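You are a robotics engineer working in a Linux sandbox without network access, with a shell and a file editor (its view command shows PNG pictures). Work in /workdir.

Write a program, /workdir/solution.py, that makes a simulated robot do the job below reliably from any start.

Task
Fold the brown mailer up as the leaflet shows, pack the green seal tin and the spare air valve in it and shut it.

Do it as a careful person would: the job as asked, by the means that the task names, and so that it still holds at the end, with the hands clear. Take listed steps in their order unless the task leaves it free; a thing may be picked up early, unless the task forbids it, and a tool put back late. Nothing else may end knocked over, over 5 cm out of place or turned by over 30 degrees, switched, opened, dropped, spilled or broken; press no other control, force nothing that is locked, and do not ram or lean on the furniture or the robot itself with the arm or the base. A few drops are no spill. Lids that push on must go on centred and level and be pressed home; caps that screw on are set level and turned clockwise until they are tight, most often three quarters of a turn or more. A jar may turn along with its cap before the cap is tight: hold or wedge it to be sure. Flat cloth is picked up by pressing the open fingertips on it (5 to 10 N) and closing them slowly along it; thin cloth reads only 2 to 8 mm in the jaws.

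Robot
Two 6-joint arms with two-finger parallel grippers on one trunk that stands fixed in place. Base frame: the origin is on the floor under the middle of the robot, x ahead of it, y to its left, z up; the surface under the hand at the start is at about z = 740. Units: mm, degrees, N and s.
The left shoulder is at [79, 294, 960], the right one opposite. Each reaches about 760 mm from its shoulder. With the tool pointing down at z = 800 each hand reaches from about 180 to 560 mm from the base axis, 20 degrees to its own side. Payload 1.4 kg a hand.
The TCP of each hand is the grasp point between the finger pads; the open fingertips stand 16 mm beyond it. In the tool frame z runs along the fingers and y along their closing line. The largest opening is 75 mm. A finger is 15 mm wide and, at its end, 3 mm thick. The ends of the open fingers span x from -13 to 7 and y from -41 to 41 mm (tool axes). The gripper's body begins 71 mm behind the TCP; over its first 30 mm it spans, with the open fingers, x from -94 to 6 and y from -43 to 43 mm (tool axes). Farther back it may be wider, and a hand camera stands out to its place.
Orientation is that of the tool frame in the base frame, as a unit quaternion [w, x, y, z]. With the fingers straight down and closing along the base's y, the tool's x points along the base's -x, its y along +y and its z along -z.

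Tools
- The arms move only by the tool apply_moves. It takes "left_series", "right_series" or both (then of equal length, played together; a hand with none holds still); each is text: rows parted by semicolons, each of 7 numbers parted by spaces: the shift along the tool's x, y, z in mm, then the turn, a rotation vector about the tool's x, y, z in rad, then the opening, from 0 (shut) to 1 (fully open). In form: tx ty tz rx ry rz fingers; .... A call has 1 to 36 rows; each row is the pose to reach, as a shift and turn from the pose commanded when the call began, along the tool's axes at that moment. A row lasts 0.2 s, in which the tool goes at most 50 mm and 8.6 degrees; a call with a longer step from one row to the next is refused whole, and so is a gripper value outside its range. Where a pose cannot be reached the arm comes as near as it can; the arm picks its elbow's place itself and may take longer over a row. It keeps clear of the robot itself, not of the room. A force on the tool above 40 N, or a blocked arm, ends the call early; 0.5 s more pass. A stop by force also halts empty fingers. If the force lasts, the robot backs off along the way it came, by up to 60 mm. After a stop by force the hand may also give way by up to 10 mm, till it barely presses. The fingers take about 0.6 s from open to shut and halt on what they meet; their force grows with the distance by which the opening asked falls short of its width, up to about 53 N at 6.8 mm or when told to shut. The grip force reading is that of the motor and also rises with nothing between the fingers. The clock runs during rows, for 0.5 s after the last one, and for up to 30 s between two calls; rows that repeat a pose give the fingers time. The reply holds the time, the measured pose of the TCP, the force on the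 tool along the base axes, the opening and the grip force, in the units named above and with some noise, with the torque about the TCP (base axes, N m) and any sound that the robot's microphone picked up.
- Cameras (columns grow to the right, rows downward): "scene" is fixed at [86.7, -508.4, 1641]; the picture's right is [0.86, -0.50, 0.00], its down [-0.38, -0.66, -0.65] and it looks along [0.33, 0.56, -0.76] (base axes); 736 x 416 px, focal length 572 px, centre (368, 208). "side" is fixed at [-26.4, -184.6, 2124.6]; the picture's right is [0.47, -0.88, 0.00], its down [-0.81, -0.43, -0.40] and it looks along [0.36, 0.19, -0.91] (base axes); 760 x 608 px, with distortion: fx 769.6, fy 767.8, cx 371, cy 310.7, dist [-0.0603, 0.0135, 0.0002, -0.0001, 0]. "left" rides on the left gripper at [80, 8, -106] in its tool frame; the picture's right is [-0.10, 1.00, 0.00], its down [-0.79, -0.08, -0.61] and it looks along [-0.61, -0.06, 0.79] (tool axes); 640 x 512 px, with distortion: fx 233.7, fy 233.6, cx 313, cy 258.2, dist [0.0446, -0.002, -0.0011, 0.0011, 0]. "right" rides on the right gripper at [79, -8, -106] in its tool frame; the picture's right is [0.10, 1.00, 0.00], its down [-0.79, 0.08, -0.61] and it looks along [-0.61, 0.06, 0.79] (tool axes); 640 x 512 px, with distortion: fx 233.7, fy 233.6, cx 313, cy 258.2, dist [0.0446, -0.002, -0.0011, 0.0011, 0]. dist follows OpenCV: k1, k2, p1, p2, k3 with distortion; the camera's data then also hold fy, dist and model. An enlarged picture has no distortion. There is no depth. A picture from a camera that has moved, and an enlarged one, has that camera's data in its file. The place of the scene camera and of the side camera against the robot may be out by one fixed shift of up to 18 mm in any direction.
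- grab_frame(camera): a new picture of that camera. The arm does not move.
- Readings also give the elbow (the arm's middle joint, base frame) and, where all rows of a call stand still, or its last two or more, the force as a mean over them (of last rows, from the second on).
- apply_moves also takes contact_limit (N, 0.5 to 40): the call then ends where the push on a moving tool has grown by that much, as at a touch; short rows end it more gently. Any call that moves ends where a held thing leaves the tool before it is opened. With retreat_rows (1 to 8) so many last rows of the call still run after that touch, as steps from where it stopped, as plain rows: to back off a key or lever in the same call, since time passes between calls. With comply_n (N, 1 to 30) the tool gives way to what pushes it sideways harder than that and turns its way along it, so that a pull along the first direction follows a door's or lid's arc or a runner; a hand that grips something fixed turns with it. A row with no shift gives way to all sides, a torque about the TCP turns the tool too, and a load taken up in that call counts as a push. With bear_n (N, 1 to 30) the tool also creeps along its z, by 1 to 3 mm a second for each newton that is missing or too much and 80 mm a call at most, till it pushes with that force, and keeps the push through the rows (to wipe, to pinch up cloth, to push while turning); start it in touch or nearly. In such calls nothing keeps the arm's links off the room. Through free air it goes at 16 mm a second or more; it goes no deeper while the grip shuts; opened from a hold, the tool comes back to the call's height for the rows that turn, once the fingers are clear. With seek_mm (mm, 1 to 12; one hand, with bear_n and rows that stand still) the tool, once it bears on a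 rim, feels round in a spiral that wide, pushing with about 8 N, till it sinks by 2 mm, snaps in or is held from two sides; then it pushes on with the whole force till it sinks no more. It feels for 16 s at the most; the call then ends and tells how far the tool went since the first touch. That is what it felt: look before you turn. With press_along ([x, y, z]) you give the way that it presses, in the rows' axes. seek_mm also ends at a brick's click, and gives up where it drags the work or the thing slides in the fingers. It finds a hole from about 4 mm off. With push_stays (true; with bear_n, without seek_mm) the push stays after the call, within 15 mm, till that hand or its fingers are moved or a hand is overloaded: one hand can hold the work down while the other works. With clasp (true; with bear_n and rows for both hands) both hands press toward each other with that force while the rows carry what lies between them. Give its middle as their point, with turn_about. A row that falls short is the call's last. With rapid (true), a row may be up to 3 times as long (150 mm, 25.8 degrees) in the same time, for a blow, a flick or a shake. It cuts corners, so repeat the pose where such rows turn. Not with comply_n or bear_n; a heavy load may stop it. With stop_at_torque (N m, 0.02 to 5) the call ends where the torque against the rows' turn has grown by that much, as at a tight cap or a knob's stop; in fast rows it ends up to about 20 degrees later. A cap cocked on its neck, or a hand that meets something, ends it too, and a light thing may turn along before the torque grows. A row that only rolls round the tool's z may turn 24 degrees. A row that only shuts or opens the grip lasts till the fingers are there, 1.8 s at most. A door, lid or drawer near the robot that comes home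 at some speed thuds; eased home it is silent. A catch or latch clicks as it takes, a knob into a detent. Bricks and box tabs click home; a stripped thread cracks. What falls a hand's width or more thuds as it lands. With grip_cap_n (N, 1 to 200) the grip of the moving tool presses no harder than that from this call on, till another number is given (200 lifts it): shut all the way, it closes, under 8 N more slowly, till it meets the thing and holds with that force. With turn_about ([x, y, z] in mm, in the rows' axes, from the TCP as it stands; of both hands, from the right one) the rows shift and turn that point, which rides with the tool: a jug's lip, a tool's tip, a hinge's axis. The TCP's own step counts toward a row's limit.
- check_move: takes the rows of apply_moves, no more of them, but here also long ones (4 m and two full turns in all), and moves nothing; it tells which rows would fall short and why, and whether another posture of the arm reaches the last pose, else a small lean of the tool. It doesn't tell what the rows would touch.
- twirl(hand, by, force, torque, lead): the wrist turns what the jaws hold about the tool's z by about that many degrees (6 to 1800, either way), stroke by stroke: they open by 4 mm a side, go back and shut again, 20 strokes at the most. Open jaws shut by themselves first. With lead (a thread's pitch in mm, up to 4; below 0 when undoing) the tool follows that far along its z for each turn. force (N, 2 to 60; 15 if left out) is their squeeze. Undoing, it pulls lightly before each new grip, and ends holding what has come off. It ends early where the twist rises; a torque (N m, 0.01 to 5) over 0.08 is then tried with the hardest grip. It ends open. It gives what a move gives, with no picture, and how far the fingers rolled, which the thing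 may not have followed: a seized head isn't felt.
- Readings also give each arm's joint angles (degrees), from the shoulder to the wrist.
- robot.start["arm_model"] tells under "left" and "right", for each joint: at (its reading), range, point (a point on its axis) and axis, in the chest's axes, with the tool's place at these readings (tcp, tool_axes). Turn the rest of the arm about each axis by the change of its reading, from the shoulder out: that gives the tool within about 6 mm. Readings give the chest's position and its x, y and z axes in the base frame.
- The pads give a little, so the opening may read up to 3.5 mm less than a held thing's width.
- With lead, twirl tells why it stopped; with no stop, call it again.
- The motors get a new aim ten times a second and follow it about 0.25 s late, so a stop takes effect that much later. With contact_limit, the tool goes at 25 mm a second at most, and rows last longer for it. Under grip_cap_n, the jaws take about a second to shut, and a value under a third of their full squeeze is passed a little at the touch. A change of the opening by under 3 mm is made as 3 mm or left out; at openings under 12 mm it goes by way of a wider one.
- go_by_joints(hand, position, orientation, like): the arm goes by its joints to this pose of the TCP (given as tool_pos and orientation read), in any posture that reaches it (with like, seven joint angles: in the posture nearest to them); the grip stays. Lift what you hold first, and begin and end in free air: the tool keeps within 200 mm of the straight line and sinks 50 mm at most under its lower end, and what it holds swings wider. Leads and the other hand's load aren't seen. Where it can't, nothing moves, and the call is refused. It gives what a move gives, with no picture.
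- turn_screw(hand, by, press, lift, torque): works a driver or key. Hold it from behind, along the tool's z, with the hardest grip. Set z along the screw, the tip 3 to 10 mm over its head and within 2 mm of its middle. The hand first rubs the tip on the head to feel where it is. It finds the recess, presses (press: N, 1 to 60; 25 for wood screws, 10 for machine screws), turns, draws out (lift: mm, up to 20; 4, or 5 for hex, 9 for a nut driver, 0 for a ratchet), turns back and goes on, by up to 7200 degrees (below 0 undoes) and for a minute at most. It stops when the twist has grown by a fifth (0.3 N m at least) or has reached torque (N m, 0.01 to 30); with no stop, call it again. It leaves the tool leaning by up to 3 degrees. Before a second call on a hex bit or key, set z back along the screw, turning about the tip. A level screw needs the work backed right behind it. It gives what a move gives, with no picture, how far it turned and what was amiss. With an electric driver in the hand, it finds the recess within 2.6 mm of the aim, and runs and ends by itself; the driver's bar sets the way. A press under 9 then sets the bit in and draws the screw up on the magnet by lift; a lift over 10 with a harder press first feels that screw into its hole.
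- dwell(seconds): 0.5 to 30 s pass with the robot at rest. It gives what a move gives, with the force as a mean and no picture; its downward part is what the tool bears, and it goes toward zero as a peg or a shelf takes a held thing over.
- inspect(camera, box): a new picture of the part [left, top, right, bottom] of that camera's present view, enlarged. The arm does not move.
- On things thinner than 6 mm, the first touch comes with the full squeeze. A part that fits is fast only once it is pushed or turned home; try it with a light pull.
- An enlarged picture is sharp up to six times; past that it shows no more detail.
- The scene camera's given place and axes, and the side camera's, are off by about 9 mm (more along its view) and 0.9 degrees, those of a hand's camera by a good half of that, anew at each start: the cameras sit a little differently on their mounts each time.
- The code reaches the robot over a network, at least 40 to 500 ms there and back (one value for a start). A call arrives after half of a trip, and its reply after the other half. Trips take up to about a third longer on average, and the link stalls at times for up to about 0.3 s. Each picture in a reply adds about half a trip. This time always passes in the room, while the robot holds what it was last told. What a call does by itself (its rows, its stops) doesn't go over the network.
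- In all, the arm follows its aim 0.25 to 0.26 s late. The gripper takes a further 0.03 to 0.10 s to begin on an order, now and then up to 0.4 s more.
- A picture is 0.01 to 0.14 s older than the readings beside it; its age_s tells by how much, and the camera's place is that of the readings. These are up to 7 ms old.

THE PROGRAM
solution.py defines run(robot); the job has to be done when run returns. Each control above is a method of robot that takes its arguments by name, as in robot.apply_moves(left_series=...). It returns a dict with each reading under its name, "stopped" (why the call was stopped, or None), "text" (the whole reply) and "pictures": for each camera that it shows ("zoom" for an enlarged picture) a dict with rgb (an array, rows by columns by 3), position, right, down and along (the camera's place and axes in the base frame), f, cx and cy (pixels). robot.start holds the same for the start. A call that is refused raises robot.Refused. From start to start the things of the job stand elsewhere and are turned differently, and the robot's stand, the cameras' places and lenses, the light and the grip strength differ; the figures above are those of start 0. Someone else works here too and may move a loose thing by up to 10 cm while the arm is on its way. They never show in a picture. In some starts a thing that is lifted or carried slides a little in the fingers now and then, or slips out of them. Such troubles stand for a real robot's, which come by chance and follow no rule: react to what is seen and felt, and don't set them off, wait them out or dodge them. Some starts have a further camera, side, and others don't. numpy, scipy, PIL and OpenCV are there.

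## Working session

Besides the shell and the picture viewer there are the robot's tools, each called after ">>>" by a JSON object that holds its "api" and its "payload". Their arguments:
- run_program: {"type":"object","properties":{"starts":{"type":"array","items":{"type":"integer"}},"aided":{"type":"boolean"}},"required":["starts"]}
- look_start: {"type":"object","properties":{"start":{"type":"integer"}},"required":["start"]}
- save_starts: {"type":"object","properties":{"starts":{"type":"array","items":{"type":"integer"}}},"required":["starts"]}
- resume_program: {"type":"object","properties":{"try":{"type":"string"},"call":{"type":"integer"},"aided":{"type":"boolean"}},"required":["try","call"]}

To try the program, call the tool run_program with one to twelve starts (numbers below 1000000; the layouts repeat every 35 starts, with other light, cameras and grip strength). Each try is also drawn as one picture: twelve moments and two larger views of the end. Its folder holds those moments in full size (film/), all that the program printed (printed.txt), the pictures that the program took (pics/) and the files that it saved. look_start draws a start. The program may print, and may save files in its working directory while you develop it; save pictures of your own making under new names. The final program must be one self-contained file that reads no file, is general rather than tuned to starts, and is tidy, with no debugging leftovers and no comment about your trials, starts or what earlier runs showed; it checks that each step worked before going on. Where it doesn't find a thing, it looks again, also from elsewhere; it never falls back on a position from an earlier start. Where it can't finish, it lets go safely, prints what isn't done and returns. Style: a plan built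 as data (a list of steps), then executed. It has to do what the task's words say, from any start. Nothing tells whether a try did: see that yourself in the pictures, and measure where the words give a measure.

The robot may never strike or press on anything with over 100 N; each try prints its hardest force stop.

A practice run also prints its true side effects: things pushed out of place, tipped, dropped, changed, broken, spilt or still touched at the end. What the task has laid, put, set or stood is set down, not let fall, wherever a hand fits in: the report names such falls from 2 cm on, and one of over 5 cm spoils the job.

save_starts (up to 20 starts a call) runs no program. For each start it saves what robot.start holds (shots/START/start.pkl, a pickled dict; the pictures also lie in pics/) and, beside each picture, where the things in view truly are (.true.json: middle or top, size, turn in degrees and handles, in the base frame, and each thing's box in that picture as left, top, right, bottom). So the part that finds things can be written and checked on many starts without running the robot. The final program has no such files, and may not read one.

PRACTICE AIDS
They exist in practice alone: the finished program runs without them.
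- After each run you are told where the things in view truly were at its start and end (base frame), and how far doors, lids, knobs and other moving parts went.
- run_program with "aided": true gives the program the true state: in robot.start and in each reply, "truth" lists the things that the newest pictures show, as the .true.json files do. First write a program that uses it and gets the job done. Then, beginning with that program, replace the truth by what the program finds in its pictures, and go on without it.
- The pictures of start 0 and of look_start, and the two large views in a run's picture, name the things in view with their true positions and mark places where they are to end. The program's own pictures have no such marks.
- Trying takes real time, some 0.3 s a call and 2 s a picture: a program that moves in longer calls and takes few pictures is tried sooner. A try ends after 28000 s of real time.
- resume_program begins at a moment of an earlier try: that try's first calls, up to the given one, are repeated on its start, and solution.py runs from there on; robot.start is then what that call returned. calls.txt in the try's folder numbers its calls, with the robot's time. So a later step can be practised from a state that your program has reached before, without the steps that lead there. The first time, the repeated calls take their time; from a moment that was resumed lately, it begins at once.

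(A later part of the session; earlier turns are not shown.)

```bash
cd /workdir; ls; ls lib src runs | head -150; wc -l lib/*.py src/common.py; cat mk.py
```

```text
calib.py
clear.py
dry.py
fingerfit.py
fingerfit2.py
fit2.py
geo.py
lib
mk.py
pics
plan.py
rect.py
runs
sh.py
sheet.py
shots
solution.py
src
start0
summ.py
top.py
v
lib:
a_math.py
b_arm.py
c_view.py
d_mailer.py
dev.py
e_eyes.py

runs:
003_start1
004_start21
005_start23
006_start1
007_start2
008_start2
009_start2
010_start2
011_start2
012_start2
013_start2
014_start2
015_start2
016_start2
017_start1
018_start16
018_start2
019_start1
019_start16
020_start1
020_start16
020_start2
021_start2
021_start5
022_start5
023_start5
024_start3
024_start5
025_start5
026_start3
026_start5
027_start2
027_start3
027_start5
028_start5
029_start5
030_start5
031_start5
032_start17
033_start17
034_start17
035_start5
036_start5
037_start5
038_start5
039_start5
040_start17
041_start17
042_start17
043_start17
044_start17
045_start17
046_start17
047_start17
048_start17
049_start17
050_start17
051_start17
052_start17
053_start17
054_start17
055_start17
056_start17
057_start17
058_start17
059_start17
060_start17
061_start17
062_start17
063_start17
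064_start17
065_start17
066_start17

src:
base0.py
common.py
e1.py
e2.py
e3.py
e4.py
e5.py
e6.py
kin.py
x1.py
x10.py
x11.py
x12.py
x13.py
x14.py
x15.py
x16.py
x17.py
x18.py
x19.py
x2.py
x20.py
x21.py
x22.py
x23.py
x3.py
x4.py
x5.py
x6.py
x7.py
x8.py
x9.py
   51 lib/a_math.py
  235 lib/b_arm.py
   99 lib/c_view.py
  113 lib/d_mailer.py
   86 lib/dev.py
   65 lib/e_eyes.py
   88 src/common.py
  737 total
import sys,base64,glob
src=''.join(open(f).read() for f in sorted(glob.glob('/workdir/lib/[a-z]_*.py')))+open('/workdir/lib/dev.py').read()
if len(sys.argv)>2: src+='STATE=%r\n'%base64.b64encode(open(sys.argv[2],'rb').read())
else: src+='STATE=None\n'
open('/workdir/solution.py','w').write(src+open('/workdir/src/common.py').read()+open(sys.argv[1]).read())
```

```bash
cd /workdir; cat lib/a_math.py lib/b_arm.py
```

```text
import cv2
import numpy as np
from scipy.ndimage import map_coordinates
from scipy.spatial.transform import Rotation

HANDS = ("left", "right")
TABLE = 740.0
UP = np.array([0.0, 0.0, 1.0])


# ---------------------------------------------------------------- geometry

def vec(*values):
    return np.array(values, float)


def cos(degrees):
    return np.cos(np.radians(degrees))


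def sin(degrees):
    return np.sin(np.radians(degrees))


def unit(v):
    return v / np.maximum(np.linalg.norm(v, axis=-1, keepdims=True), 1e-9)


def wrap(degrees):
    return (degrees + 180.0) % 360.0 - 180.0


def turn(rotvec):
    return cv2.Rodrigues(np.asarray(rotvec, float))[0]


def about(axis, degrees):
    return turn(np.asarray(axis, float) * np.radians(degrees))


def rotvec(matrix):
    return Rotation.from_matrix(matrix).as_rotvec()


def frame(z, x):
    """Axes with the given z, and x as near to the given one as may be."""
    z, x = unit(vec(*z)), vec(*x)
    x = unit(x - z * (x @ z))
    return np.c_[x, np.cross(z, x), z]


# ---------------------------------------------------------------- the arms

UPPER_ARM, FOREARM, WRIST_LINK, SHOULDER_OFFSET, ELBOW_BEND = 264.0, 252.2, 74.1, 20.0, 13.8
WRIST_IN_TOOL = vec(-44, 0, -166.2)
TIP = vec(-1, 0, 16)
JOINT_LOW, JOINT_HIGH = vec(-140, -80, 20, -86, -84, -115), vec(140, 116, 170, 86, 84, 115)
FRICTION_LAG = vec(0.0, 0.35, 0.35, 0.75, 0.65, 0.7)
STIFFNESS = vec(300, 200, 200, 17, 17, 12)
# Joint offsets (degrees), give of shoulder, elbow and wrist under weight, tool offset (mm).
CALIBRATION_SPREAD = vec(1, 1.5, 1.5, 2.5, 2.5, 3, 0.3, 0.6, 0.8, 1.5, 1.5, 1.5)


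class Arm:
    """Kinematics of one arm, with what is known of its errors. Joint angles are in degrees."""

    def __init__(self, hand):
        self.hand = hand
        self.shoulder = vec(60, 300 if hand == "left" else -300, 960)
        self.calibration = np.zeros(len(CALIBRATION_SPREAD))
        self.mount = np.zeros(6)
        self.command = None
        self.aim = None
        self.of = TIP
        self.push = np.zeros(3)
        self.opening = 1.0
        self.lead = np.zeros(6)
        self.trim = np.zeros(6)

    def solve(self, p, R):
        w = p + R @ WRIST_IN_TOOL - self.shoulder
        yaw = np.degrees(np.arctan2(w[1], w[0]))
        out, across, z = vec(cos(yaw), sin(yaw), 0), vec(-sin(yaw), cos(yaw), 0), R[:, 2]
        lean = np.degrees(np.arctan2(z @ out, z[2])) % 360
        side = np.degrees(np.arcsin(np.clip(z @ across, -1, 1)))
        r, h = w @ out - SHOULDER_OFFSET - WRIST_LINK * sin(lean), w[2] - WRIST_LINK * cos(lean)
        bend = (r * r + h * h - UPPER_ARM ** 2 - FOREARM ** 2) / (2 * UPPER_ARM * FOREARM)
        elbow = np.degrees(np.arccos(np.clip(bend, -1, 1)))
        lift = np.degrees(np.arctan2(r, h) - np.arctan2(FOREARM * sin(elbow), UPPER_ARM + FOREARM * cos(elbow)))
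        x = out * cos(lean) - UP * sin(lean)
        roll = np.degrees(np.arctan2(R[:, 0] @ np.cross(z, x), R[:, 0] @ x))
        return vec(yaw, lift, elbow + ELBOW_BEND, lean - lift - elbow - ELBOW_BEND, side, roll)

    def chain(self, q):
        """The places of shoulder, elbow, forearm's end and wrist, and the tool's axes."""
        out, across = vec(cos(q[0]), sin(q[0]), 0), vec(-sin(q[0]), cos(q[0]), 0)
        points, lean = [self.shoulder + SHOULDER_OFFSET * out], q[1] + q[2] + q[3]
        for length, angle in ((UPPER_ARM, q[1]), (FOREARM, q[1] + q[2] - ELBOW_BEND), (WRIST_LINK, lean)):
            points.append(points[-1] + length * (out * sin(angle) + UP * cos(angle)))
        z = (out * sin(lean) + UP * cos(lean)) * cos(q[4]) + across * sin(q[4])
        x = out * cos(lean) - UP * sin(lean)
        x = x * cos(q[5]) + np.cross(z, x) * sin(q[5])
        return np.array(points), np.c_[x, np.cross(z, x), z]

    def forward(self, q):
        points, R = self.chain(q)
        return points[3] - R @ WRIST_IN_TOOL, R

    def error(self, q, calibration):
        points, R = self.chain(q)
        reach = (np.r_[points, [points[3] + 56 * R[:, 2]]] @ vec(cos(q[0]), sin(q[0]), 0)) / 100
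        load = [sum(mass * (reach[at] - reach[joint]) for at, mass in ((1, 1.0), (2, 0.8), (4, 1.0)) if at > joint)
                for joint in range(3)]
        return calibration[:6] + np.r_[0, calibration[6:9] * (load - vec(10, 4, 0)), 0, 0]

    def true_pose(self, q, calibration=None):
        """Where the tool really is when the motors read q."""
        calibration = self.calibration if calibration is None else calibration
        p, R = self.forward(q + self.error(q, calibration))
        return p + R @ calibration[9:], R

    def motors(self, p, R):
        """The motor readings at which the tool really is at this pose."""
        q = self.solve(p - R @ self.calibration[9:], R)
        return q - self.error(q - self.calibration[:6], self.calibration)

    def strain(self, q, push, of):
        """How far the soft joints must be sent beyond q for a point of the tool to push with this force."""
        if not push.any():
            return np.zeros(6)
        tips = np.array([p + R @ of for p, R in map(self.forward, [q, *(q + 0.1 * np.eye(6))])])
        torque = (tips[1:] - tips[0]) @ push / 1000 / np.radians(0.1)
        return np.degrees(torque / STIFFNESS)

    def slack(self, p, R):
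        """Degrees left to the nearest joint limit."""
        q = self.motors(p, R)
        return min((q - JOINT_LOW).min(), (JOINT_HIGH - q).min())


class Pose:
    """A tool pose in the base frame, the fingers' opening in mm (None keeps it) and the fingertip's push in N."""

    def __init__(self, point, axes, gap=None, of=TIP, push=(0, 0, 0)):
        self.p, self.R, self.gap, self.of, self.push = point - axes @ of, axes, gap, of, vec(*push)

    def at(self, of):
        return self.p + self.R @ of

    @property
    def tip(self):
        return self.at(self.of)

    def moved(self, shift=(0, 0, 0), gap=None, push=(0, 0, 0)):
        return Pose(self.tip + shift, self.R, self.gap if gap is None else gap, self.of, push)


class Body:
    """Moves both arms through true poses and keeps their readings."""

    def __init__(self, robot):
        self.robot = robot
        self.arms = {hand: Arm(hand) for hand in HANDS}
        self.reply = robot.start
        for hand, arm in self.arms.items():
            arm.opening = self.gap(hand) / 75
            self.resync(hand)

    def reading(self, hand):
        w, x, y, z = self.reply[hand + "_orientation"]
        return vec(*self.reply[hand + "_tool_pos"]), Rotation.from_quat([x, y, z, w]).as_matrix()

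    def joints(self, hand):
        return self.arms[hand].solve(*self.reading(hand))

    def pose(self, hand):
        arm = self.arms[hand]
        p, R = arm.true_pose(self.joints(hand))
        return Pose(p + R @ arm.of, R, of=arm.of)

    def aimed(self, hand):
        arm = self.arms[hand]
        p, R = arm.true_pose(arm.aim)
        return Pose(p + R @ arm.of, R, of=arm.of, push=arm.push)

    def lag(self, hand):
        """How far the fingertip stands from where it was sent."""
        return self.pose(hand).tip - self.aimed(hand).tip

    def gap(self, hand):
        return self.reply[hand + "_finger_gap"]

    def resync(self, hand):
        arm = self.arms[hand]
        arm.command, arm.aim = self.reading(hand), self.joints(hand)
        arm.lead, arm.push = np.zeros(6), np.zeros(3)

    def jump(self, hand, pose):
        """Goes to a pose in free air by the joints, which also fixes the commanded pose."""
        arm = self.arms[hand]
        q = arm.motors(pose.p, pose.R)
        p, R = arm.forward(q)
        x, y, z, w = Rotation.from_matrix(R).as_quat()
        self.reply = self.robot.go_by_joints(hand=hand, position=[float(v) for v in p],
                                             orientation=[float(v) for v in (w, x, y, z)])
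        arm.command, arm.aim, arm.lead, arm.push = (p, R), q, np.zeros(6), np.zeros(3)

    def rows(self, paths, step, swing):
        """Cuts the paths into rows of joint angles and openings, played together."""
        now = {hand: (self.aimed(hand), self.arms[hand].opening) for hand in paths}
        rows = {hand: [] for hand in paths}
        for i in range(max(map(len, paths.values()))):
            legs, count = {}, 1
            for hand, path in paths.items():
                (a, opening), b, arm = now[hand], path[min(i, len(path) - 1)], self.arms[hand]
                qa, qb = arm.motors(a.p, a.R), arm.motors(b.p, b.R)
                turned = rotvec(a.R.T @ b.R)
                way, angle = np.linalg.norm(b.tip - a.at(b.of)), np.degrees(np.linalg.norm(turned))
                if swing:
                    stations = [arm.forward(qa + f * (qb - qa)) for f in np.linspace(0, 1, 7)]
                    way = 6 * max(np.linalg.norm(v[0] - u[0]) for u, v in zip(stations, stations[1:]))
                    angle = 6 * np.degrees(max(np.linalg.norm(rotvec(u[1].T @ v[1])) for u, v in zip(stations, stations[1:])))
                change = np.linalg.norm(b.push - a.push)
                count = max(count, int(np.ceil(max(way / step, angle / 6.5, change / (4 + step / 4)))))
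                now[hand] = b, opening if b.gap is None else b.gap / 75
                legs[hand] = a, b, qa, qb, turned, opening
            for hand, (a, b, qa, qb, turned, opening) in legs.items():
                for f in np.arange(1, count + 1) / count:
                    at = Pose(a.at(b.of) + f * (b.tip - a.at(b.of)), a.R @ turn(f * turned), of=b.of)
                    q = qa + f * (qb - qa) if swing else self.arms[hand].motors(at.p, at.R)
                    rows[hand].append((q, opening + f * (now[hand][1] - opening), a.push + f * (b.push - a.push), b.of))
        return rows

    def move(self, paths, step=25, swing=False, hold=0, **options):
        """Leads the fingertips along straight lines (or, with swing, by the joints). False when stopped."""
        paths = {hand: path if isinstance(path, list) else [path] for hand, path in paths.items()}
        rows = {hand: row + row[-1:] * hold for hand, row in self.rows(paths, step, swing).items()}
        sent = {}
        for hand, row in rows.items():
            arm, sent[hand] = self.arms[hand], []
            before, lead = arm.aim, arm.lead
            for q, opening, push, arm.of in row:
                lead = np.clip(lead + 3 * (q - before), -FRICTION_LAG, FRICTION_LAG)
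                sent[hand].append((arm.forward(q + lead + arm.trim + arm.strain(q, push, arm.of)), opening, q, lead, push))
                before = q
        return self.play(sent, options)

    def play(self, sent, options):
        while any(sent.values()):
            count = min(36, *map(len, sent.values()))
            for hand, row in sent.items():
                R0 = self.arms[hand].command[1]
                count = min([count] + [i for i in range(1, count) if np.trace(R0.T @ row[i][0][1]) < -0.6])
            series = {}
            for hand, row in sent.items():
                p0, R0 = self.arms[hand].command
                lines, last = [], (p0, R0)
                for (p, R), opening, *_ in row[:count]:
                    shift, turned = p - last[0], rotvec(last[1].T @ R)
                    part = min(1, 49 / (np.linalg.norm(shift) + 1e-9), 0.148 / (np.linalg.norm(turned) + 1e-9))
                    last = last[0] + part * shift, last[1] @ turn(part * turned)
                    numbers = *(R0.T @ (last[0] - p0)), *rotvec(R0.T @ last[1]), np.clip(opening, 0, 1)
                    lines.append(" ".join(f"{v:.5f}" for v in numbers))
                series[hand + "_series"] = "; ".join(lines)
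                arm = self.arms[hand]
                arm.command, (_, arm.opening, arm.aim, arm.lead, arm.push) = last, row[count - 1]
                sent[hand] = row[count:]
            self.reply = self.robot.apply_moves(**series, **options)
            if self.reply["stopped"]:
                for hand in sent:
                    self.resync(hand)
                return False
        return True

    def settle(self, *hands, within=1.0):
        """Trims the commands till the free fingertips stand where they were sent."""
        for _ in range(4):
            off = [hand for hand in hands if np.linalg.norm(self.lag(hand)) > within]
            if not off:
                return
            for hand in off:
                arm = self.arms[hand]
                arm.trim = np.clip(arm.trim + 0.9 * (arm.aim - self.joints(hand)), -3, 3)
            self.move({hand: self.aimed(hand) for hand in off})
```

```bash
cd /workdir; cat src/common.py; cat lib/dev.py
```

```text
HAND={1:'right',-1:'left'}
class Job:
    def __init__(j,robot):
        j.spy,j.body,j.eyes,j.m=begin(robot)
    def ck(j,name): checkpoint(name,j.spy,body=j.body,eyes=j.eyes,mailer=j.m)
    def st(j,tag,s,*names):
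        h=HAND[s]; j.eyes.look(h); j.spy.grab_frame(camera=HAND[-s])
        print(tag,j.m.local(j.body.pose(h).tip),np.round(j.body.reply[h+'_wrist_force']),j.body.gap(h),j.spy.angles(*[n if n in ('front','back','lid','flap') else h+' '+n for n in names]),j.spy.where()[:-1])
    def pose(j,s,point,along,back,gap=None,edge=None,push=(0,0,0)):
        k=vec(s,1,1); m=j.m; R=m.axes@frame(k*along,k*back); of=TIP
        if edge is not None: of=TIP+vec(0,np.sign(R[:,1]@m.axes@(k*edge))*((gap or 0)/2+3),0)
        return Pose(m.point(*(k*point)),R,gap,of,m.axes@(k*push))
    def grip(j,s,e=88,r=33,gap=None,f=0,x=20,b=44,lift=0):
        up=vec(0,-cos(e),sin(e))
        return j.pose(s,vec(x,-51.5,1.5+lift)+r*up,-up*cos(b)-vec(sin(b),0,0),(1,0,0),gap,push=(0,0,-f))
    def park(j,s): return Pose(vec(330,-s*330,900),DOWNW(),0)
    def take(j,s,e=84):
        b,h=j.body,HAND[s]
        b.move({h:j.grip(s,e,r=100,gap=50)},step=35,swing=True); b.move({h:j.grip(s,e,gap=50)},step=15); b.settle(h)
        b.move({h:j.grip(s,e,gap=0)},hold=2); b.move({h:j.grip(s,90,f=9)},step=10); j.attach(s); j.m.angles['front']=90
    def leave(j,s,e=84):
        b,h,m=j.body,HAND[s],j.m; j.follow(); p=b.pose(h); c=m.point(0,-51.5,1.5); T=about(m.axes[:,0],90-e)
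        p=Pose(c+T@(p.tip-c),T@p.R); m.angles['front']=e
        b.move({h:p},step=10); b.move({h:p.moved(gap=36)},hold=1); b.move({h:[p.moved(T@UP*60),j.pose(s,(200,-100,130),(-.3,0,-1),(1,-1,0),0)]},step=25)
    def carry(j,s,goal,lift=35):
        b,h,m=j.body,HAND[s],j.m; j.follow(); held=b.pose(h); p,R=m.local(held.tip),m.axes.T@held.R; a=m.place.copy(); goal=vec(*goal); p[2]=34
        def at(f,lift):
            m.place=a+f*(goal-a); return Pose(m.point(*p)+lift*UP,m.axes@R)
        b.move({h:[at(0,lift)]+[at(f,lift) for f in (.25,.5,.75,1)]+[at(1,8),at(1,0).moved(push=(0,0,-9))]},step=20); j.follow()
    def lean(j,s,p,lx,ly,cam,gap=0,edge=None,push=(0,0,0),tilt=0):
        T=about((-1,0,0),tilt); c=vec(0,51.5,1.5)
        return j.pose(s,c+T@(vec(*p)-c),T@vec(-np.tan(np.radians(lx)),np.tan(np.radians(ly)),-1),T@vec(cos(cam),sin(cam),0),gap,edge,push)
    def ears(j,s):
        b,h,m=j.body,HAND[s],j.m
        def ear(end,a,r=37,z=36,f=0,cam=0):
            ly=np.interp(a,[0,90],[12,0]) if end<0 else (np.interp(a,[0,60],[10,25]) if cam<0 else np.interp(a,[20,90],[38,21]))
            out=8
            p=vec(90+r*cos(a)+out*sin(a),end*(51.5-r*sin(a)+out*cos(a)),z)
            return j.lean(s,p,48,ly,cam,push=f*vec(-sin(a),-end*cos(a),0))
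        j.follow(); b.move({h:ear(-1,-25,z=90)},step=35,swing=True)
        b.move({h:[ear(-1,-25)]+[ear(-1,a,f=2) for a in range(0,141,20)]},step=12); m.angles[h+' front ear']=140; j.st('fe',s,'front ear','front')
        j.spy.dwell(seconds=4); m.angles[h+' front ear']=83
        b.move({h:[ear(-1,a) for a in (120,90,55)]+[ear(-1,55,r=70,z=70)]},step=20); j.st('fe rest',s,'front ear','front','back')
        j.follow(); hook=lambda x,y: j.lean(s,(x,y,22),48,10,-90); y=92
        b.move({h:[hook(185,20),hook(170,y),hook(112,y)]},step=20); j.st('behind',s,'back ear','back')
        b.move({h:[ear(1,a,r=22+6*sin(a),z=22+10*sin(a),f=3.5,cam=-95) for a in range(0,91,18)]},step=12); j.st('be1',s,'back ear','back','front ear'); j.follow()
        b.move({h:[j.lean(s,(165,15,40),48,30,-95),j.lean(s,(150,48,30),48,38,5)]+[ear(1,a,r=31,z=28,f=2.5,cam=8) for a in range(25,146,20)]},step=12); m.angles[h+' back ear']=140; j.st('be',s,'back ear','back','front ear')
        j.spy.dwell(seconds=3); m.angles[h+' back ear']=m.angles['back']=83
        b.move({h:[ear(1,120,z=28,cam=12),ear(1,90,z=28,cam=12),j.lean(s,(150,10,60),48,25,10),j.pose(s,(200,-60,120),(-.3,0,-1),(1,-1,0),0)]},step=20); j.st('be rest',s,'back ear','back','front ear')
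    def attach(j,s):
        held=j.body.pose(HAND[s]); m=j.m; c=m.local(held.tip); c[1]=-51.5; y=m.axes.T@held.R[:,1]
        m.held=HAND[s],c[0],np.degrees(np.arctan2(y[1],y[0]))
    def follow(j):
        m=j.m; h,x,yaw=m.held; p=j.body.pose(h); y=p.R[:,1]; m.place[2]=wrap(np.degrees(np.arctan2(y[1],y[0]))-yaw)
        up=np.cross(m.axes[:,0],y); up*=np.sign(up[2]); foot=p.tip-up*(p.tip[2]-TABLE-1.5)/up[2]
        m.place[:2]=(foot-m.axes@vec(x,-51.5,0))[:2]
    def I(j,s,x,z,l,g=0,push=(0,0,0),ly=30,Y=-16):
        p=j.lean(s,(x,Y,z),l,ly,-90,g,push=push); y=p.R[:,1]*np.sign(p.R[:,1]@j.m.axes[:,0]*s)
        return Pose(p.tip+y*g/2,p.R,p.gap,TIP,p.push)
    def roll(j,s,a,l,g,f=3,r=33):
        c=vec(np.interp(a,[0,180],[93.3,86.6]),np.interp(a,[0,90,180],[63,66,63])); n=vec(cos(a),sin(a)); p=c+r*vec(-sin(a),cos(a))+2.5*n
        return j.I(s,*p,l,g,(-f*n[0],0,-f*n[1]))
    def raise_side(j,s,tilt=80):
        b,h,o,m=j.body,HAND[s],HAND[-s],j.m; j.follow(); held=b.aimed(o)
        I=lambda *a,**k: j.I(s,*a,**k); roll=lambda *a: j.roll(s,*a)
        up=lambda a,l,g,f=1.5,r=92: I(93.3+r*cos(a)+4*sin(a),1.5+r*sin(a)-4*cos(a),l,g,push=(-f*sin(a),0,f*cos(a)))
        def tilted(e):
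            c=m.point(0,-51.5,1.5); T=about(m.axes[:,0],90-e); return Pose(c+T@(held.tip-c),T@held.R,push=held.push)
        b.move({h:I(250,70,52),o:held.moved((0,0,45))},step=30,swing=True)
        b.move({h:[I(240,14,52),I(183,13,52)]},step=12)
        b.move({h:up(15,52,0,1),o:tilted(tilt)},step=8); j.st('down',s,*N)
        b.move({h:[up(30,52,0),up(50,52,10),up(70,50,25),up(88,48,40)]},step=10); m.angles[h+' outer']=90; j.st('raised',s,*N); b.move({o:held},step=3); j.follow()
        b.move({h:[roll(20,46,40),roll(45,42,42),roll(70,32,44),roll(95,24,44)]},step=7); m.angles[h+' top']=90; j.st('flat',s,*N); j.follow()
    def eargrip(j,s,w,e,gap=None,out=0,f=0,d=25,hh=32):
        T=about((1,0,0),w-90)@about(UP,90-e); c=vec(90,51.5,1.5); along=vec(0,sin(48),-cos(48))
        return j.pose(s,c+T@(vec(0,-d,hh)-out*along),T@along,T@vec(0,-1,0),gap,push=(0,0,-f))
    def finish_side(j,s):
        b,h,m=j.body,HAND[s],j.m; I=lambda *a,**k: j.I(s,*a,**k); roll=lambda *a: j.roll(s,*a)
        def go(p,**k):
            for _ in range(3):
                ok=b.move({h:p},**k); t=[l for l in b.reply.get('text','').split('\n') if 'sound' in l.lower() or 'click' in l or 'heard' in l]
                if t: print('   ',t)
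                if ok: break
        go([roll(112,20,42),roll(135,14,35,2)],step=5); j.st(135,s,*N)
        go([roll(160,6,22,1)],step=4); j.st(160,s,*N)
        go([I(88,30,0,0,(0,0,-2))],step=4,hold=3); m.angles.update({h+' inner':90}); j.st('shut',s,*N)
        go([I(72,30,0,36)],hold=2); j.st('open',s,*N)
N=('outer','top','inner','back','back ear','front ear','front')
# ---------------------------------------------------------------- development only
import pickle, base64
np.set_printoptions(precision=1, suppress=True, linewidth=200)
TN = {'front wall': 'front', 'back wall': 'back', 'tuck flap': 'flap'}
def short(n):
    n = n.replace('brown mailer ', '')
    return TN.get(n, n.replace(' wall top', ' top').replace(' lid wing', ' wing').replace(' wall', ''))
def abbr(n): return ''.join(w[0] for w in n.split()).upper() if ' ' in n else n
class Spy:
    """wraps the robot: counts calls, keeps the truth, says when rows fall short"""
    def __init__(s, robot, calls=0):
        s.r = robot; s.start = robot.start; s.Refused = robot.Refused; s.truth = {}; s.fresh = set(); s.calls = calls; s.clock = 0; s.check = False; s.keep(robot.start); s.log = []
    def keep(s, r):
        if r.get('truth'): s.fresh = {short(t['name']) for t in r['truth']}
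        for t in r.get('truth', []): s.truth[short(t['name'])] = t
        s.clock = r.get('clock', s.clock)
        return r
    def __getattr__(s, name):
        def call(**kw):
            s.calls += 1
            r = s.keep(getattr(s.r, name)(**kw))
            if r.get('stopped'): print('   STOP', s.calls, r['stopped'][:110])
            if name == 'apply_moves' and 'short' in r['text']: print('   SHORT', s.calls, [l for l in r['text'].split('\n') if 'short' in l][0][:200])
            for l in r.get('text', '').split('\n'):
                if any(w in l.lower() for w in ('sound', 'click', 'heard', 'thud', 'crack')): print('   HEAR', s.calls, l[:150])
            return r
        return call
    def angles(s, *names):
        return ' '.join(f"{abbr(n)}={s.truth[n]['now']:.0f}" + ('' if n in s.fresh else '?') for n in names if n in s.truth)
    def now(s, n): return s.truth[n]['now']
    def where(s):
        t = s.truth['brown mailer']; return f"{t['centre']} {t['yaw']}"
_rows = Body.rows
def rows_checked(self, paths, step, swing):
    rows = _rows(self, paths, step, swing)
    for h, row in rows.items():
        Q = np.array([q for q, *_ in row]); sl = np.minimum(Q - JOINT_LOW, JOINT_HIGH - Q)
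        if sl.min() < 0: print('   LIMIT', h, 'joint', sl.min(0).argmin() + 1, Q[sl.min(1).argmin()])
    return rows
Body.rows = rows_checked
def checkpoint(name, spy, **things):
    body = things['body']; body.robot = None; reply = body.reply; body.reply = {k: v for k, v in reply.items() if k != 'pictures'}
    import copy
    state = {k: flat(v) for k, v in things.items()}
    pickle.dump((spy.calls, state), open(f'ck_{name}.pkl', 'wb')); body.robot = spy
    print('CHECKPOINT', name, 'call', spy.calls)
def flat(o):
    if isinstance(o, (Body, Arm, Eyes, Mailer, Pose)): return ('obj', type(o).__name__, {k: flat(v) for k, v in o.__dict__.items() if k not in ('robot', 'body', 'eyes')})
    if isinstance(o, dict): return {k: flat(v) for k, v in o.items()}
    return o
def unflat(o):
    if isinstance(o, tuple) and len(o) == 3 and isinstance(o[0], str) and o[0] == 'obj':
        c = globals()[o[1]]; x = c.__new__(c); x.__dict__.update({k: unflat(v) for k, v in o[2].items()}); return x
    if isinstance(o, dict): return {k: unflat(v) for k, v in o.items()}
    return o
def restore(robot):
    calls, state = pickle.loads(base64.b64decode(STATE)); state = unflat(state); spy = Spy(robot, calls)
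    for a in state['body'].arms.values(): a.__dict__.setdefault('of', TIP)
    state['body'].robot = spy; state['eyes'].body = state['body']
    return spy, state['body'], state['eyes'], state['mailer']
def DOWNW(yaw=0, tilt_y=0, tilt_x=0):
    """tool pointing down, leaning toward +y / +x by so many degrees, camera turned by yaw from -x"""
    return about((1, 0, 0), tilt_y) @ about((0, 1, 0), -tilt_x) @ about(UP, yaw) @ np.diag([-1., 1, -1])
def dev_calibrate(robot):
    spy = Spy(robot); body = Body(spy); eyes = Eyes(body)
    t = spy.truth['brown mailer']; mailer = Mailer(*t['centre'][:2], t['yaw']); c = mailer.point(0, 0, 0)
    park = lambda s: Pose(vec(320, s * 330, 880), DOWNW(), 75)
    body.jump('left', park(1)); body.jump('right', park(-1))
    for h, s in (('right', -1), ('left', 1)):
        L = [(0, 20, 110, 0, 0, 0), (0, 40, 50, -45, 0, 0), (-20, 40, 50, 0, 35, 0), (0, 20, 50, 90, 30, 0), (0, 40, 50, 60, 0, 0), (20, 40, 50, 0, -5, 35), (-60, 70, 50, 20, -15, -5)]
        for i, (x, y, z, yaw, ty, tx) in enumerate(L):
            body.move({h: Pose(vec(min(c[0], 410) + x, s * max(y + s * c[1], y - 20), TABLE + z), DOWNW(-s * yaw, -s * ty, tx), 75)}, step=40, swing=True, hold=1)
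            v = eyes.look(h)
            if i == 0 and not eyes.find_mount(h, v): print('no mount')
            if not eyes.sight_blank(h, v, mailer): print('no fit', h, i)
        body.move({h: [body.aimed(h).moved((0, 0, 50)), park(s).moved(gap=0)]}, step=40, swing=True)
    print('miss', eyes.miss.std(0), 'mailer', mailer.place, spy.where())
    checkpoint('cal', spy, body=body, eyes=eyes, mailer=mailer)
    return spy, body, eyes, mailer
def begin(robot):
    return restore(robot) if STATE else dev_calibrate(robot)
DRY = False
def true_place(spy, eyes, m, h='left'):
    if DRY: return
    eyes.look(h); t = spy.truth['brown mailer']; old = m.place; m.place = vec(*t['centre'][:2], t['yaw'])
    print('   place', m.place, 'was', old, '' if 'brown mailer' in spy.fresh else 'STALE')
```

```bash
cd /workdir; cat lib/c_view.py lib/d_mailer.py lib/e_eyes.py
```

```text
# ---------------------------------------------------------------- pictures

MOUNT_SPREAD = vec(5, 5, 5, 0.5, 0.5, 0.5)
FINGER_DEPTH = vec(1.7, 0, -2.9, 0, 0, 0)
FINGER_SLANT = vec((-10.8, 10.9), (-14.6, 6.9), (-20.1, -0.1), (-25.8, -9.1), (-32.3, -19.1), (-38.2, -28.1), (-43.1, -35.1))
FINGER_BACK = vec((2.4, 11.9), (3.6, 4.9), (5.0, -3.1), (6.4, -11.1), (9.5, -19.1), (13.7, -29.1), (17.8, -39.1), (21.5, -48.1))


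class View:
    """A picture with its camera's lens and place."""

    def __init__(self, picture):
        self.rgb = cv2.GaussianBlur(np.asarray(picture["rgb"], np.float32), (0, 0), 0.6)
        self.focal = vec(picture["f"], picture.get("fy", picture["f"]))
        self.centre = vec(picture["cx"], picture["cy"])
        self.dist = vec(*picture.get("dist", (0, 0, 0, 0, 0)))
        self.p = vec(*picture["position"])
        u, _, v = np.linalg.svd(np.c_[picture["right"], picture["down"], picture["along"]])
        self.R = u @ v

    def project(self, points, place=None):
        p, R = place or (self.p, self.R)
        local = (points - p) @ R
        depth = np.maximum(local[..., 2], 1e-3)
        x, y = np.clip(local[..., 0] / depth, -2.5, 2.5), np.clip(local[..., 1] / depth, -2.5, 2.5)
        k1, k2, p1, p2, k3 = self.dist
        r2 = x * x + y * y
        k = 1 + r2 * (k1 + r2 * (k2 + r2 * k3))
        bent = x * k + 2 * p1 * x * y + p2 * (r2 + 2 * x * x), y * k + p1 * (r2 + 2 * y * y) + 2 * p2 * x * y
        return np.stack(bent, -1) * self.focal + self.centre

    def sample(self, image, uv):
        return map_coordinates(image, [uv[..., 1], uv[..., 0]], order=1, cval=np.nan)

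    def normals(self, points, tangents, place=None):
        uv = self.project(points, place)
        along = unit(self.project(points + tangents, place) - uv)
        return uv, np.c_[-along[:, 1], along[:, 0]]


def peaks(scores, offsets, least):
    """For each row, the offset of its best score to a part of a step, and whether it counts."""
    scores = np.nan_to_num(scores)
    best = scores.argmax(1)
    at, rows = np.clip(best, 1, scores.shape[1] - 2), np.arange(len(best))
    a, b, c = scores[rows, at - 1], scores[rows, at], scores[rows, at + 1]
    part = np.clip(0.5 * (a - c) / np.minimum(a - 2 * b + c, -1e-6), -0.5, 0.5)
    return offsets[at] + part * (offsets[1] - offsets[0]), (b > least) & (at == best)


def refine(residuals, x, mean, information, scale, rounds=3):
    """Robust Gauss-Newton steps under a Gaussian prior; gives the estimate and its information."""
    for _ in range(rounds):
        r = residuals(x)
        J = np.array([(residuals(x + 0.01 * e) - r) / 0.01 for e in np.eye(len(x))]).T
        weight = 1 / (scale ** 2 + r ** 2)
        H = J.T @ (J * weight[:, None]) + information
        x = x - np.linalg.solve(H, J.T @ (weight * r) + information @ (x - mean))
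    return x, H


def displaced(place, change):
    p, R = place
    return p + change[:3], turn(np.radians(change[3:6])) @ R


def finger_outline(gap):
    points, tangents = [], []
    for side in (-1, 1):
        slant = np.c_[FINGER_SLANT[:, 0], np.full(len(FINGER_SLANT), side * gap / 2), FINGER_SLANT[:, 1]]
        back = np.c_[np.full(len(FINGER_BACK), 7.0), side * (gap / 2 + FINGER_BACK[:, 0]), FINGER_BACK[:, 1]]
        for line, sense in ((slant, side), (back, -side)):
            for a, b in zip(line, line[1:]):
                points += [a + f * (b - a) for f in (0.125, 0.375, 0.625, 0.875)]
                tangents += [sense * unit(b - a)] * 4
        points += [vec(7, side * (gap / 2 + y), 14.7) for y in (1.2, 1.4, 1.6, 1.8)]
        tangents += [vec(0, -1, 0)] * 4
    return np.array(points), np.array(tangents)


def fit_mount(view, nominal, gap):
    """How the hand camera really sits, from the outline of the open fingers; None if they aren't clear."""
    points, tangents = finger_outline(gap)
    light, mount = view.rgb.max(2), np.zeros(6)
    for reach in (22, 12, 6, 3, 2):
        uv, normals = view.normals(points, tangents, displaced(nominal, mount))
        offsets = np.arange(-reach - 3, reach + 3.1, 0.5)
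        line = view.sample(light, uv[:, None] + normals[:, None] * offsets[:, None])
        dark_inside = line[:, 2:-10] < np.minimum(100, 0.7 * line[:, 10:-2])
        shift, found = peaks((line[:, 7:-5] - line[:, 5:-7]) * dark_inside, offsets[6:-6], 12)
        seen = uv + normals * shift[:, None]

        def residuals(x):
            return ((view.project(points, displaced(nominal, x)) - seen) * normals).sum(1)[found]

        mount, _ = refine(residuals, mount, 0, np.diag(MOUNT_SPREAD ** -2.0), reach / 5)
    return mount + FINGER_DEPTH if found.sum() > 85 and np.median(abs(residuals(mount))) < 0.35 else None


# ---------------------------------------------------------------- the mailer
# Its frame: origin on the table under the middle of the base, x to its right, y toward the lid.

BOARD = 3.0


def blank_panels():
    """Name -> (parent, point on the crease, axis of folding up, outline in the flat blank, creased sides)."""
    def both(half):
        return half + [(-x, y) for x, y in half[::-1]]

    panels = {
        "base": (None, (0, 0), (1, 0), both([(93.3, -51.5), (93.3, 51.5)]), {0, 1, 2, 3}),
        "front": ("base", (0, -51.5), (-1, 0), both([(10.7, -112.8), (91, -112.8), (91, -51.5)]), {1, 2, 3, 5}),
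        "back": ("base", (0, 51.5), (1, 0), both([(91, 51.5), (91, 113.4)]), {0, 1, 2, 3}),
        "lid": ("back", (0, 112.5), (1, 0), both([(83, 112.5), (83, 213.6)]), {0, 1, 2, 3}),
        "flap": ("lid", (0, 212), (1, 0), both([(77.8, 212), (77.8, 249), (75.3, 258.6), (67.8, 265.8), (58, 268.4)]), {9}),
    }
    ear = [(90, 55.2), (134.5, 55.2), (138, 58.7), (138, 95.2), (113.6, 109.3), (90, 110.8)]
    wing = [(82, 116.5), (91.5, 117.6), (101, 120.7), (110, 127.4), (121, 139.3), (134.6, 158.8), (134.6, 188.5), (82, 207.3)]
    for hand, s in (("left", -1), ("right", 1)):
        for name, parent, hinge, outline, creased in (
                ("front ear", "front", 90, [(x, -y) for x, y in ear], {5}),
                ("back ear", "back", 90, ear, {5}),
                ("wing", "lid", 82, wing, {7}),
                ("outer", "base", 93.3, [(93.3, -53.2), (155, -53.2), (155, 53.2), (93.3, 53.2)], {1, 3}),
                ("top", hand + " outer", 154.4, [(154.4, -48.8), (161.1, -48.8), (161.1, 48.8), (154.4, 48.8)], {0, 1, 2, 3}),
                ("inner", hand + " top", 161.1, [(161.1, -48.6), (221, -46.1), (221, -11), (221, 11), (221, 46.1), (161.1, 48.6)], {2, 5})):
            panels[f"{hand} {name}"] = parent, (s * hinge, 0), (0, -s), [(s * x, y) for x, y in outline], creased
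    return panels


PANELS = blank_panels()


def edge_samples(outline, creased, step=5.0):
    """Points along a panel's sides, with the direction that has the panel on its left, and which are cut."""
    corners = np.c_[np.array(outline, float), np.zeros(len(outline))]
    ahead = np.roll(corners, -1, 0)
    sense = np.sign(np.cross(corners, ahead)[:, 2].sum())
    rows = []
    for i, (a, b) in enumerate(zip(corners, ahead)):
        length = np.linalg.norm(b - a)
        if length >= 9:
            for f in np.linspace(3, length - 3, max(1, int(length / step))) / length:
                rows.append(np.r_[a + f * (b - a), sense * (b - a) / length, i not in creased])
    return np.array(rows)


EDGES = {name: edge_samples(panel[3], panel[4]) for name, panel in PANELS.items()}


class Mailer:
    """Where the mailer lies and how far each crease is folded."""

    def __init__(self, x, y, yaw):
        self.place = vec(x, y, yaw)
        self.angles = dict.fromkeys(PANELS, 0.0)

    @property
    def axes(self):
        return about(UP, self.place[2])

    def point(self, x, y, z):
        return vec(*self.place[:2], TABLE) + self.axes @ vec(x, y, z)

    def local(self, point):
        return (point - self.point(0, 0, 0)) @ self.axes

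    def pose(self, point, along, back, gap=None, of=TIP, push=(0, 0, 0)):
        """A tool pose from the fingertip's place, the fingers' direction and the camera's side."""
        return Pose(self.point(*point), self.axes @ frame(along, back), gap, of, self.axes @ push)

    def frames(self):
        """For each panel, the turn and shift that take the flat blank's middle plane to its place."""
        frames = {None: (self.axes, self.point(0, 0, BOARD / 2))}
        for name, (parent, hinge, axis, _, _) in PANELS.items():
            (R, p), hinge, fold = frames[parent], vec(*hinge, 0), about((*axis, 0), self.angles[name])
            frames[name] = R @ fold, p + R @ (hinge - fold @ hinge)
        return frames


def blank_outline(mailer):
    """Points and tangents of the flat blank's upper edge, but for the narrow slits."""
    rows = np.concatenate([edges[edges[:, 6] > 0] for edges in EDGES.values()])
    rows = rows[~((abs(abs(rows[:, 1]) - 54.2) < 1.5) & (abs(rows[:, 0]) < 140))]
    return mailer.point(0, 0, BOARD) + rows[:, :3] @ mailer.axes.T, rows[:, 3:6] @ mailer.axes.T


def fit_on_blank(view, place, mailer, reaches):
    """The camera's true place over the flat blank, as a change of the given one, with its information."""
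    points, tangents = blank_outline(mailer)
    red, blue = view.rgb[..., 0], view.rgb[..., 2]
    warmth = (red - blue) / (red + blue + 20)
    change, prior = np.zeros(6), np.diag(vec(30, 30, 30, 10, 10, 10) ** -2.0)
    for reach in reaches:
        uv, normals = view.normals(points, tangents, displaced(place, change))
        offsets = np.arange(-reach - 4, reach + 4.1, 0.5)
        spots = uv[:, None] + normals[:, None] * offsets[:, None]
        light, tint = view.sample(red, spots), view.sample(warmth, spots)
        card_to_table = (tint[:, 2:-14] > 0.08) & (tint[:, 16:] < -0.04)
        shift, found = peaks((light[:, 7:-9] - light[:, 9:-7]) * card_to_table, offsets[8:-8], 8)
        seen = uv + normals * shift[:, None]
        if found.sum() < 40:
            return None

        def residuals(x):
            return ((view.project(points, displaced(place, x)) - seen) * normals).sum(1)[found]

        change, information = refine(residuals, change, 0, prior, reach / 6)
    return (change, information) if np.median(abs(residuals(change))) < 0.45 else None


# ---------------------------------------------------------------- the hands' cameras

class Eyes:
    """Takes pictures with the hands' cameras and calibrates the arms on the flat blank."""

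    def __init__(self, body):
        self.body = body
        self.nominal = {}
        self.sightings = []

    def look(self, hand):
        """A picture whose camera stands where the calibration puts it, and the motor angles."""
        view, arm = View(self.body.robot.grab_frame(camera=hand)["pictures"][hand]), self.body.arms[hand]
        if hand not in self.nominal:
            p, R = self.body.reading(hand)
            self.nominal[hand] = R.T @ (view.p - p), R.T @ view.R
        R = view.R @ self.nominal[hand][1].T
        view.q = arm.solve(view.p - R @ self.nominal[hand][0], R)
        view.p, view.R = self.camera(hand, view.q)
        return view

    def camera(self, hand, q, calibration=None):
        arm = self.body.arms[hand]
        p, R = arm.true_pose(q, calibration)
        offset, axes = displaced(self.nominal[hand], arm.mount)
        return p + R @ offset, R @ axes

    def find_mount(self, hand, view):
        mount = fit_mount(view, self.nominal[hand], self.body.gap(hand))
        if mount is not None:
            self.body.arms[hand].mount = mount
            view.p, view.R = self.camera(hand, view.q)
        return mount is not None

    def sight_blank(self, hand, view, mailer):
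        """Adds one picture of the flat blank to the calibration."""
        known = sum(sighting[0] == hand for sighting in self.sightings)
        fit = fit_on_blank(view, (view.p, view.R), mailer, (25, 14, 7, 4, 3) if known < 4 else (12, 6, 3, 3))
        if fit is None:
            return False
        p, R = displaced((view.p, view.R), fit[0])
        spread = np.linalg.inv(fit[1]) + np.diag(vec(0.5, 0.5, 0.5, 0.15, 0.15, 0.15) ** 2)
        weight = np.linalg.cholesky(np.linalg.inv(spread)).T
        self.sightings.append((hand, view.q, mailer.local(p), mailer.axes.T @ R, weight))
        self.calibrate(mailer)
        return True

    def calibrate(self, mailer):
        arms, count = self.body.arms, len(CALIBRATION_SPREAD)

        def residuals(x):
            blank, misses = Mailer(*x[2 * count:]), []
            for hand, q, place, axes, weight in self.sightings:
                p, R = self.camera(hand, q, x[count * HANDS.index(hand):][:count])
                miss = np.r_[p - blank.point(*place), np.degrees(rotvec(R @ (blank.axes @ axes).T))]
                misses.append(weight @ miss)
            return np.concatenate(misses) / 3

        x = np.r_[arms["left"].calibration, arms["right"].calibration, mailer.place]
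        spread = np.r_[CALIBRATION_SPREAD, CALIBRATION_SPREAD, 50, 50, 20]
        x, _ = refine(residuals, x, np.r_[np.zeros(2 * count), mailer.place], np.diag(spread ** -2.0) / 9, 1.0, 2)
        arms["left"].calibration, arms["right"].calibration, mailer.place = x[:count], x[count:2 * count], x[2 * count:]
        self.miss = residuals(x).reshape(-1, 6) * 3
```

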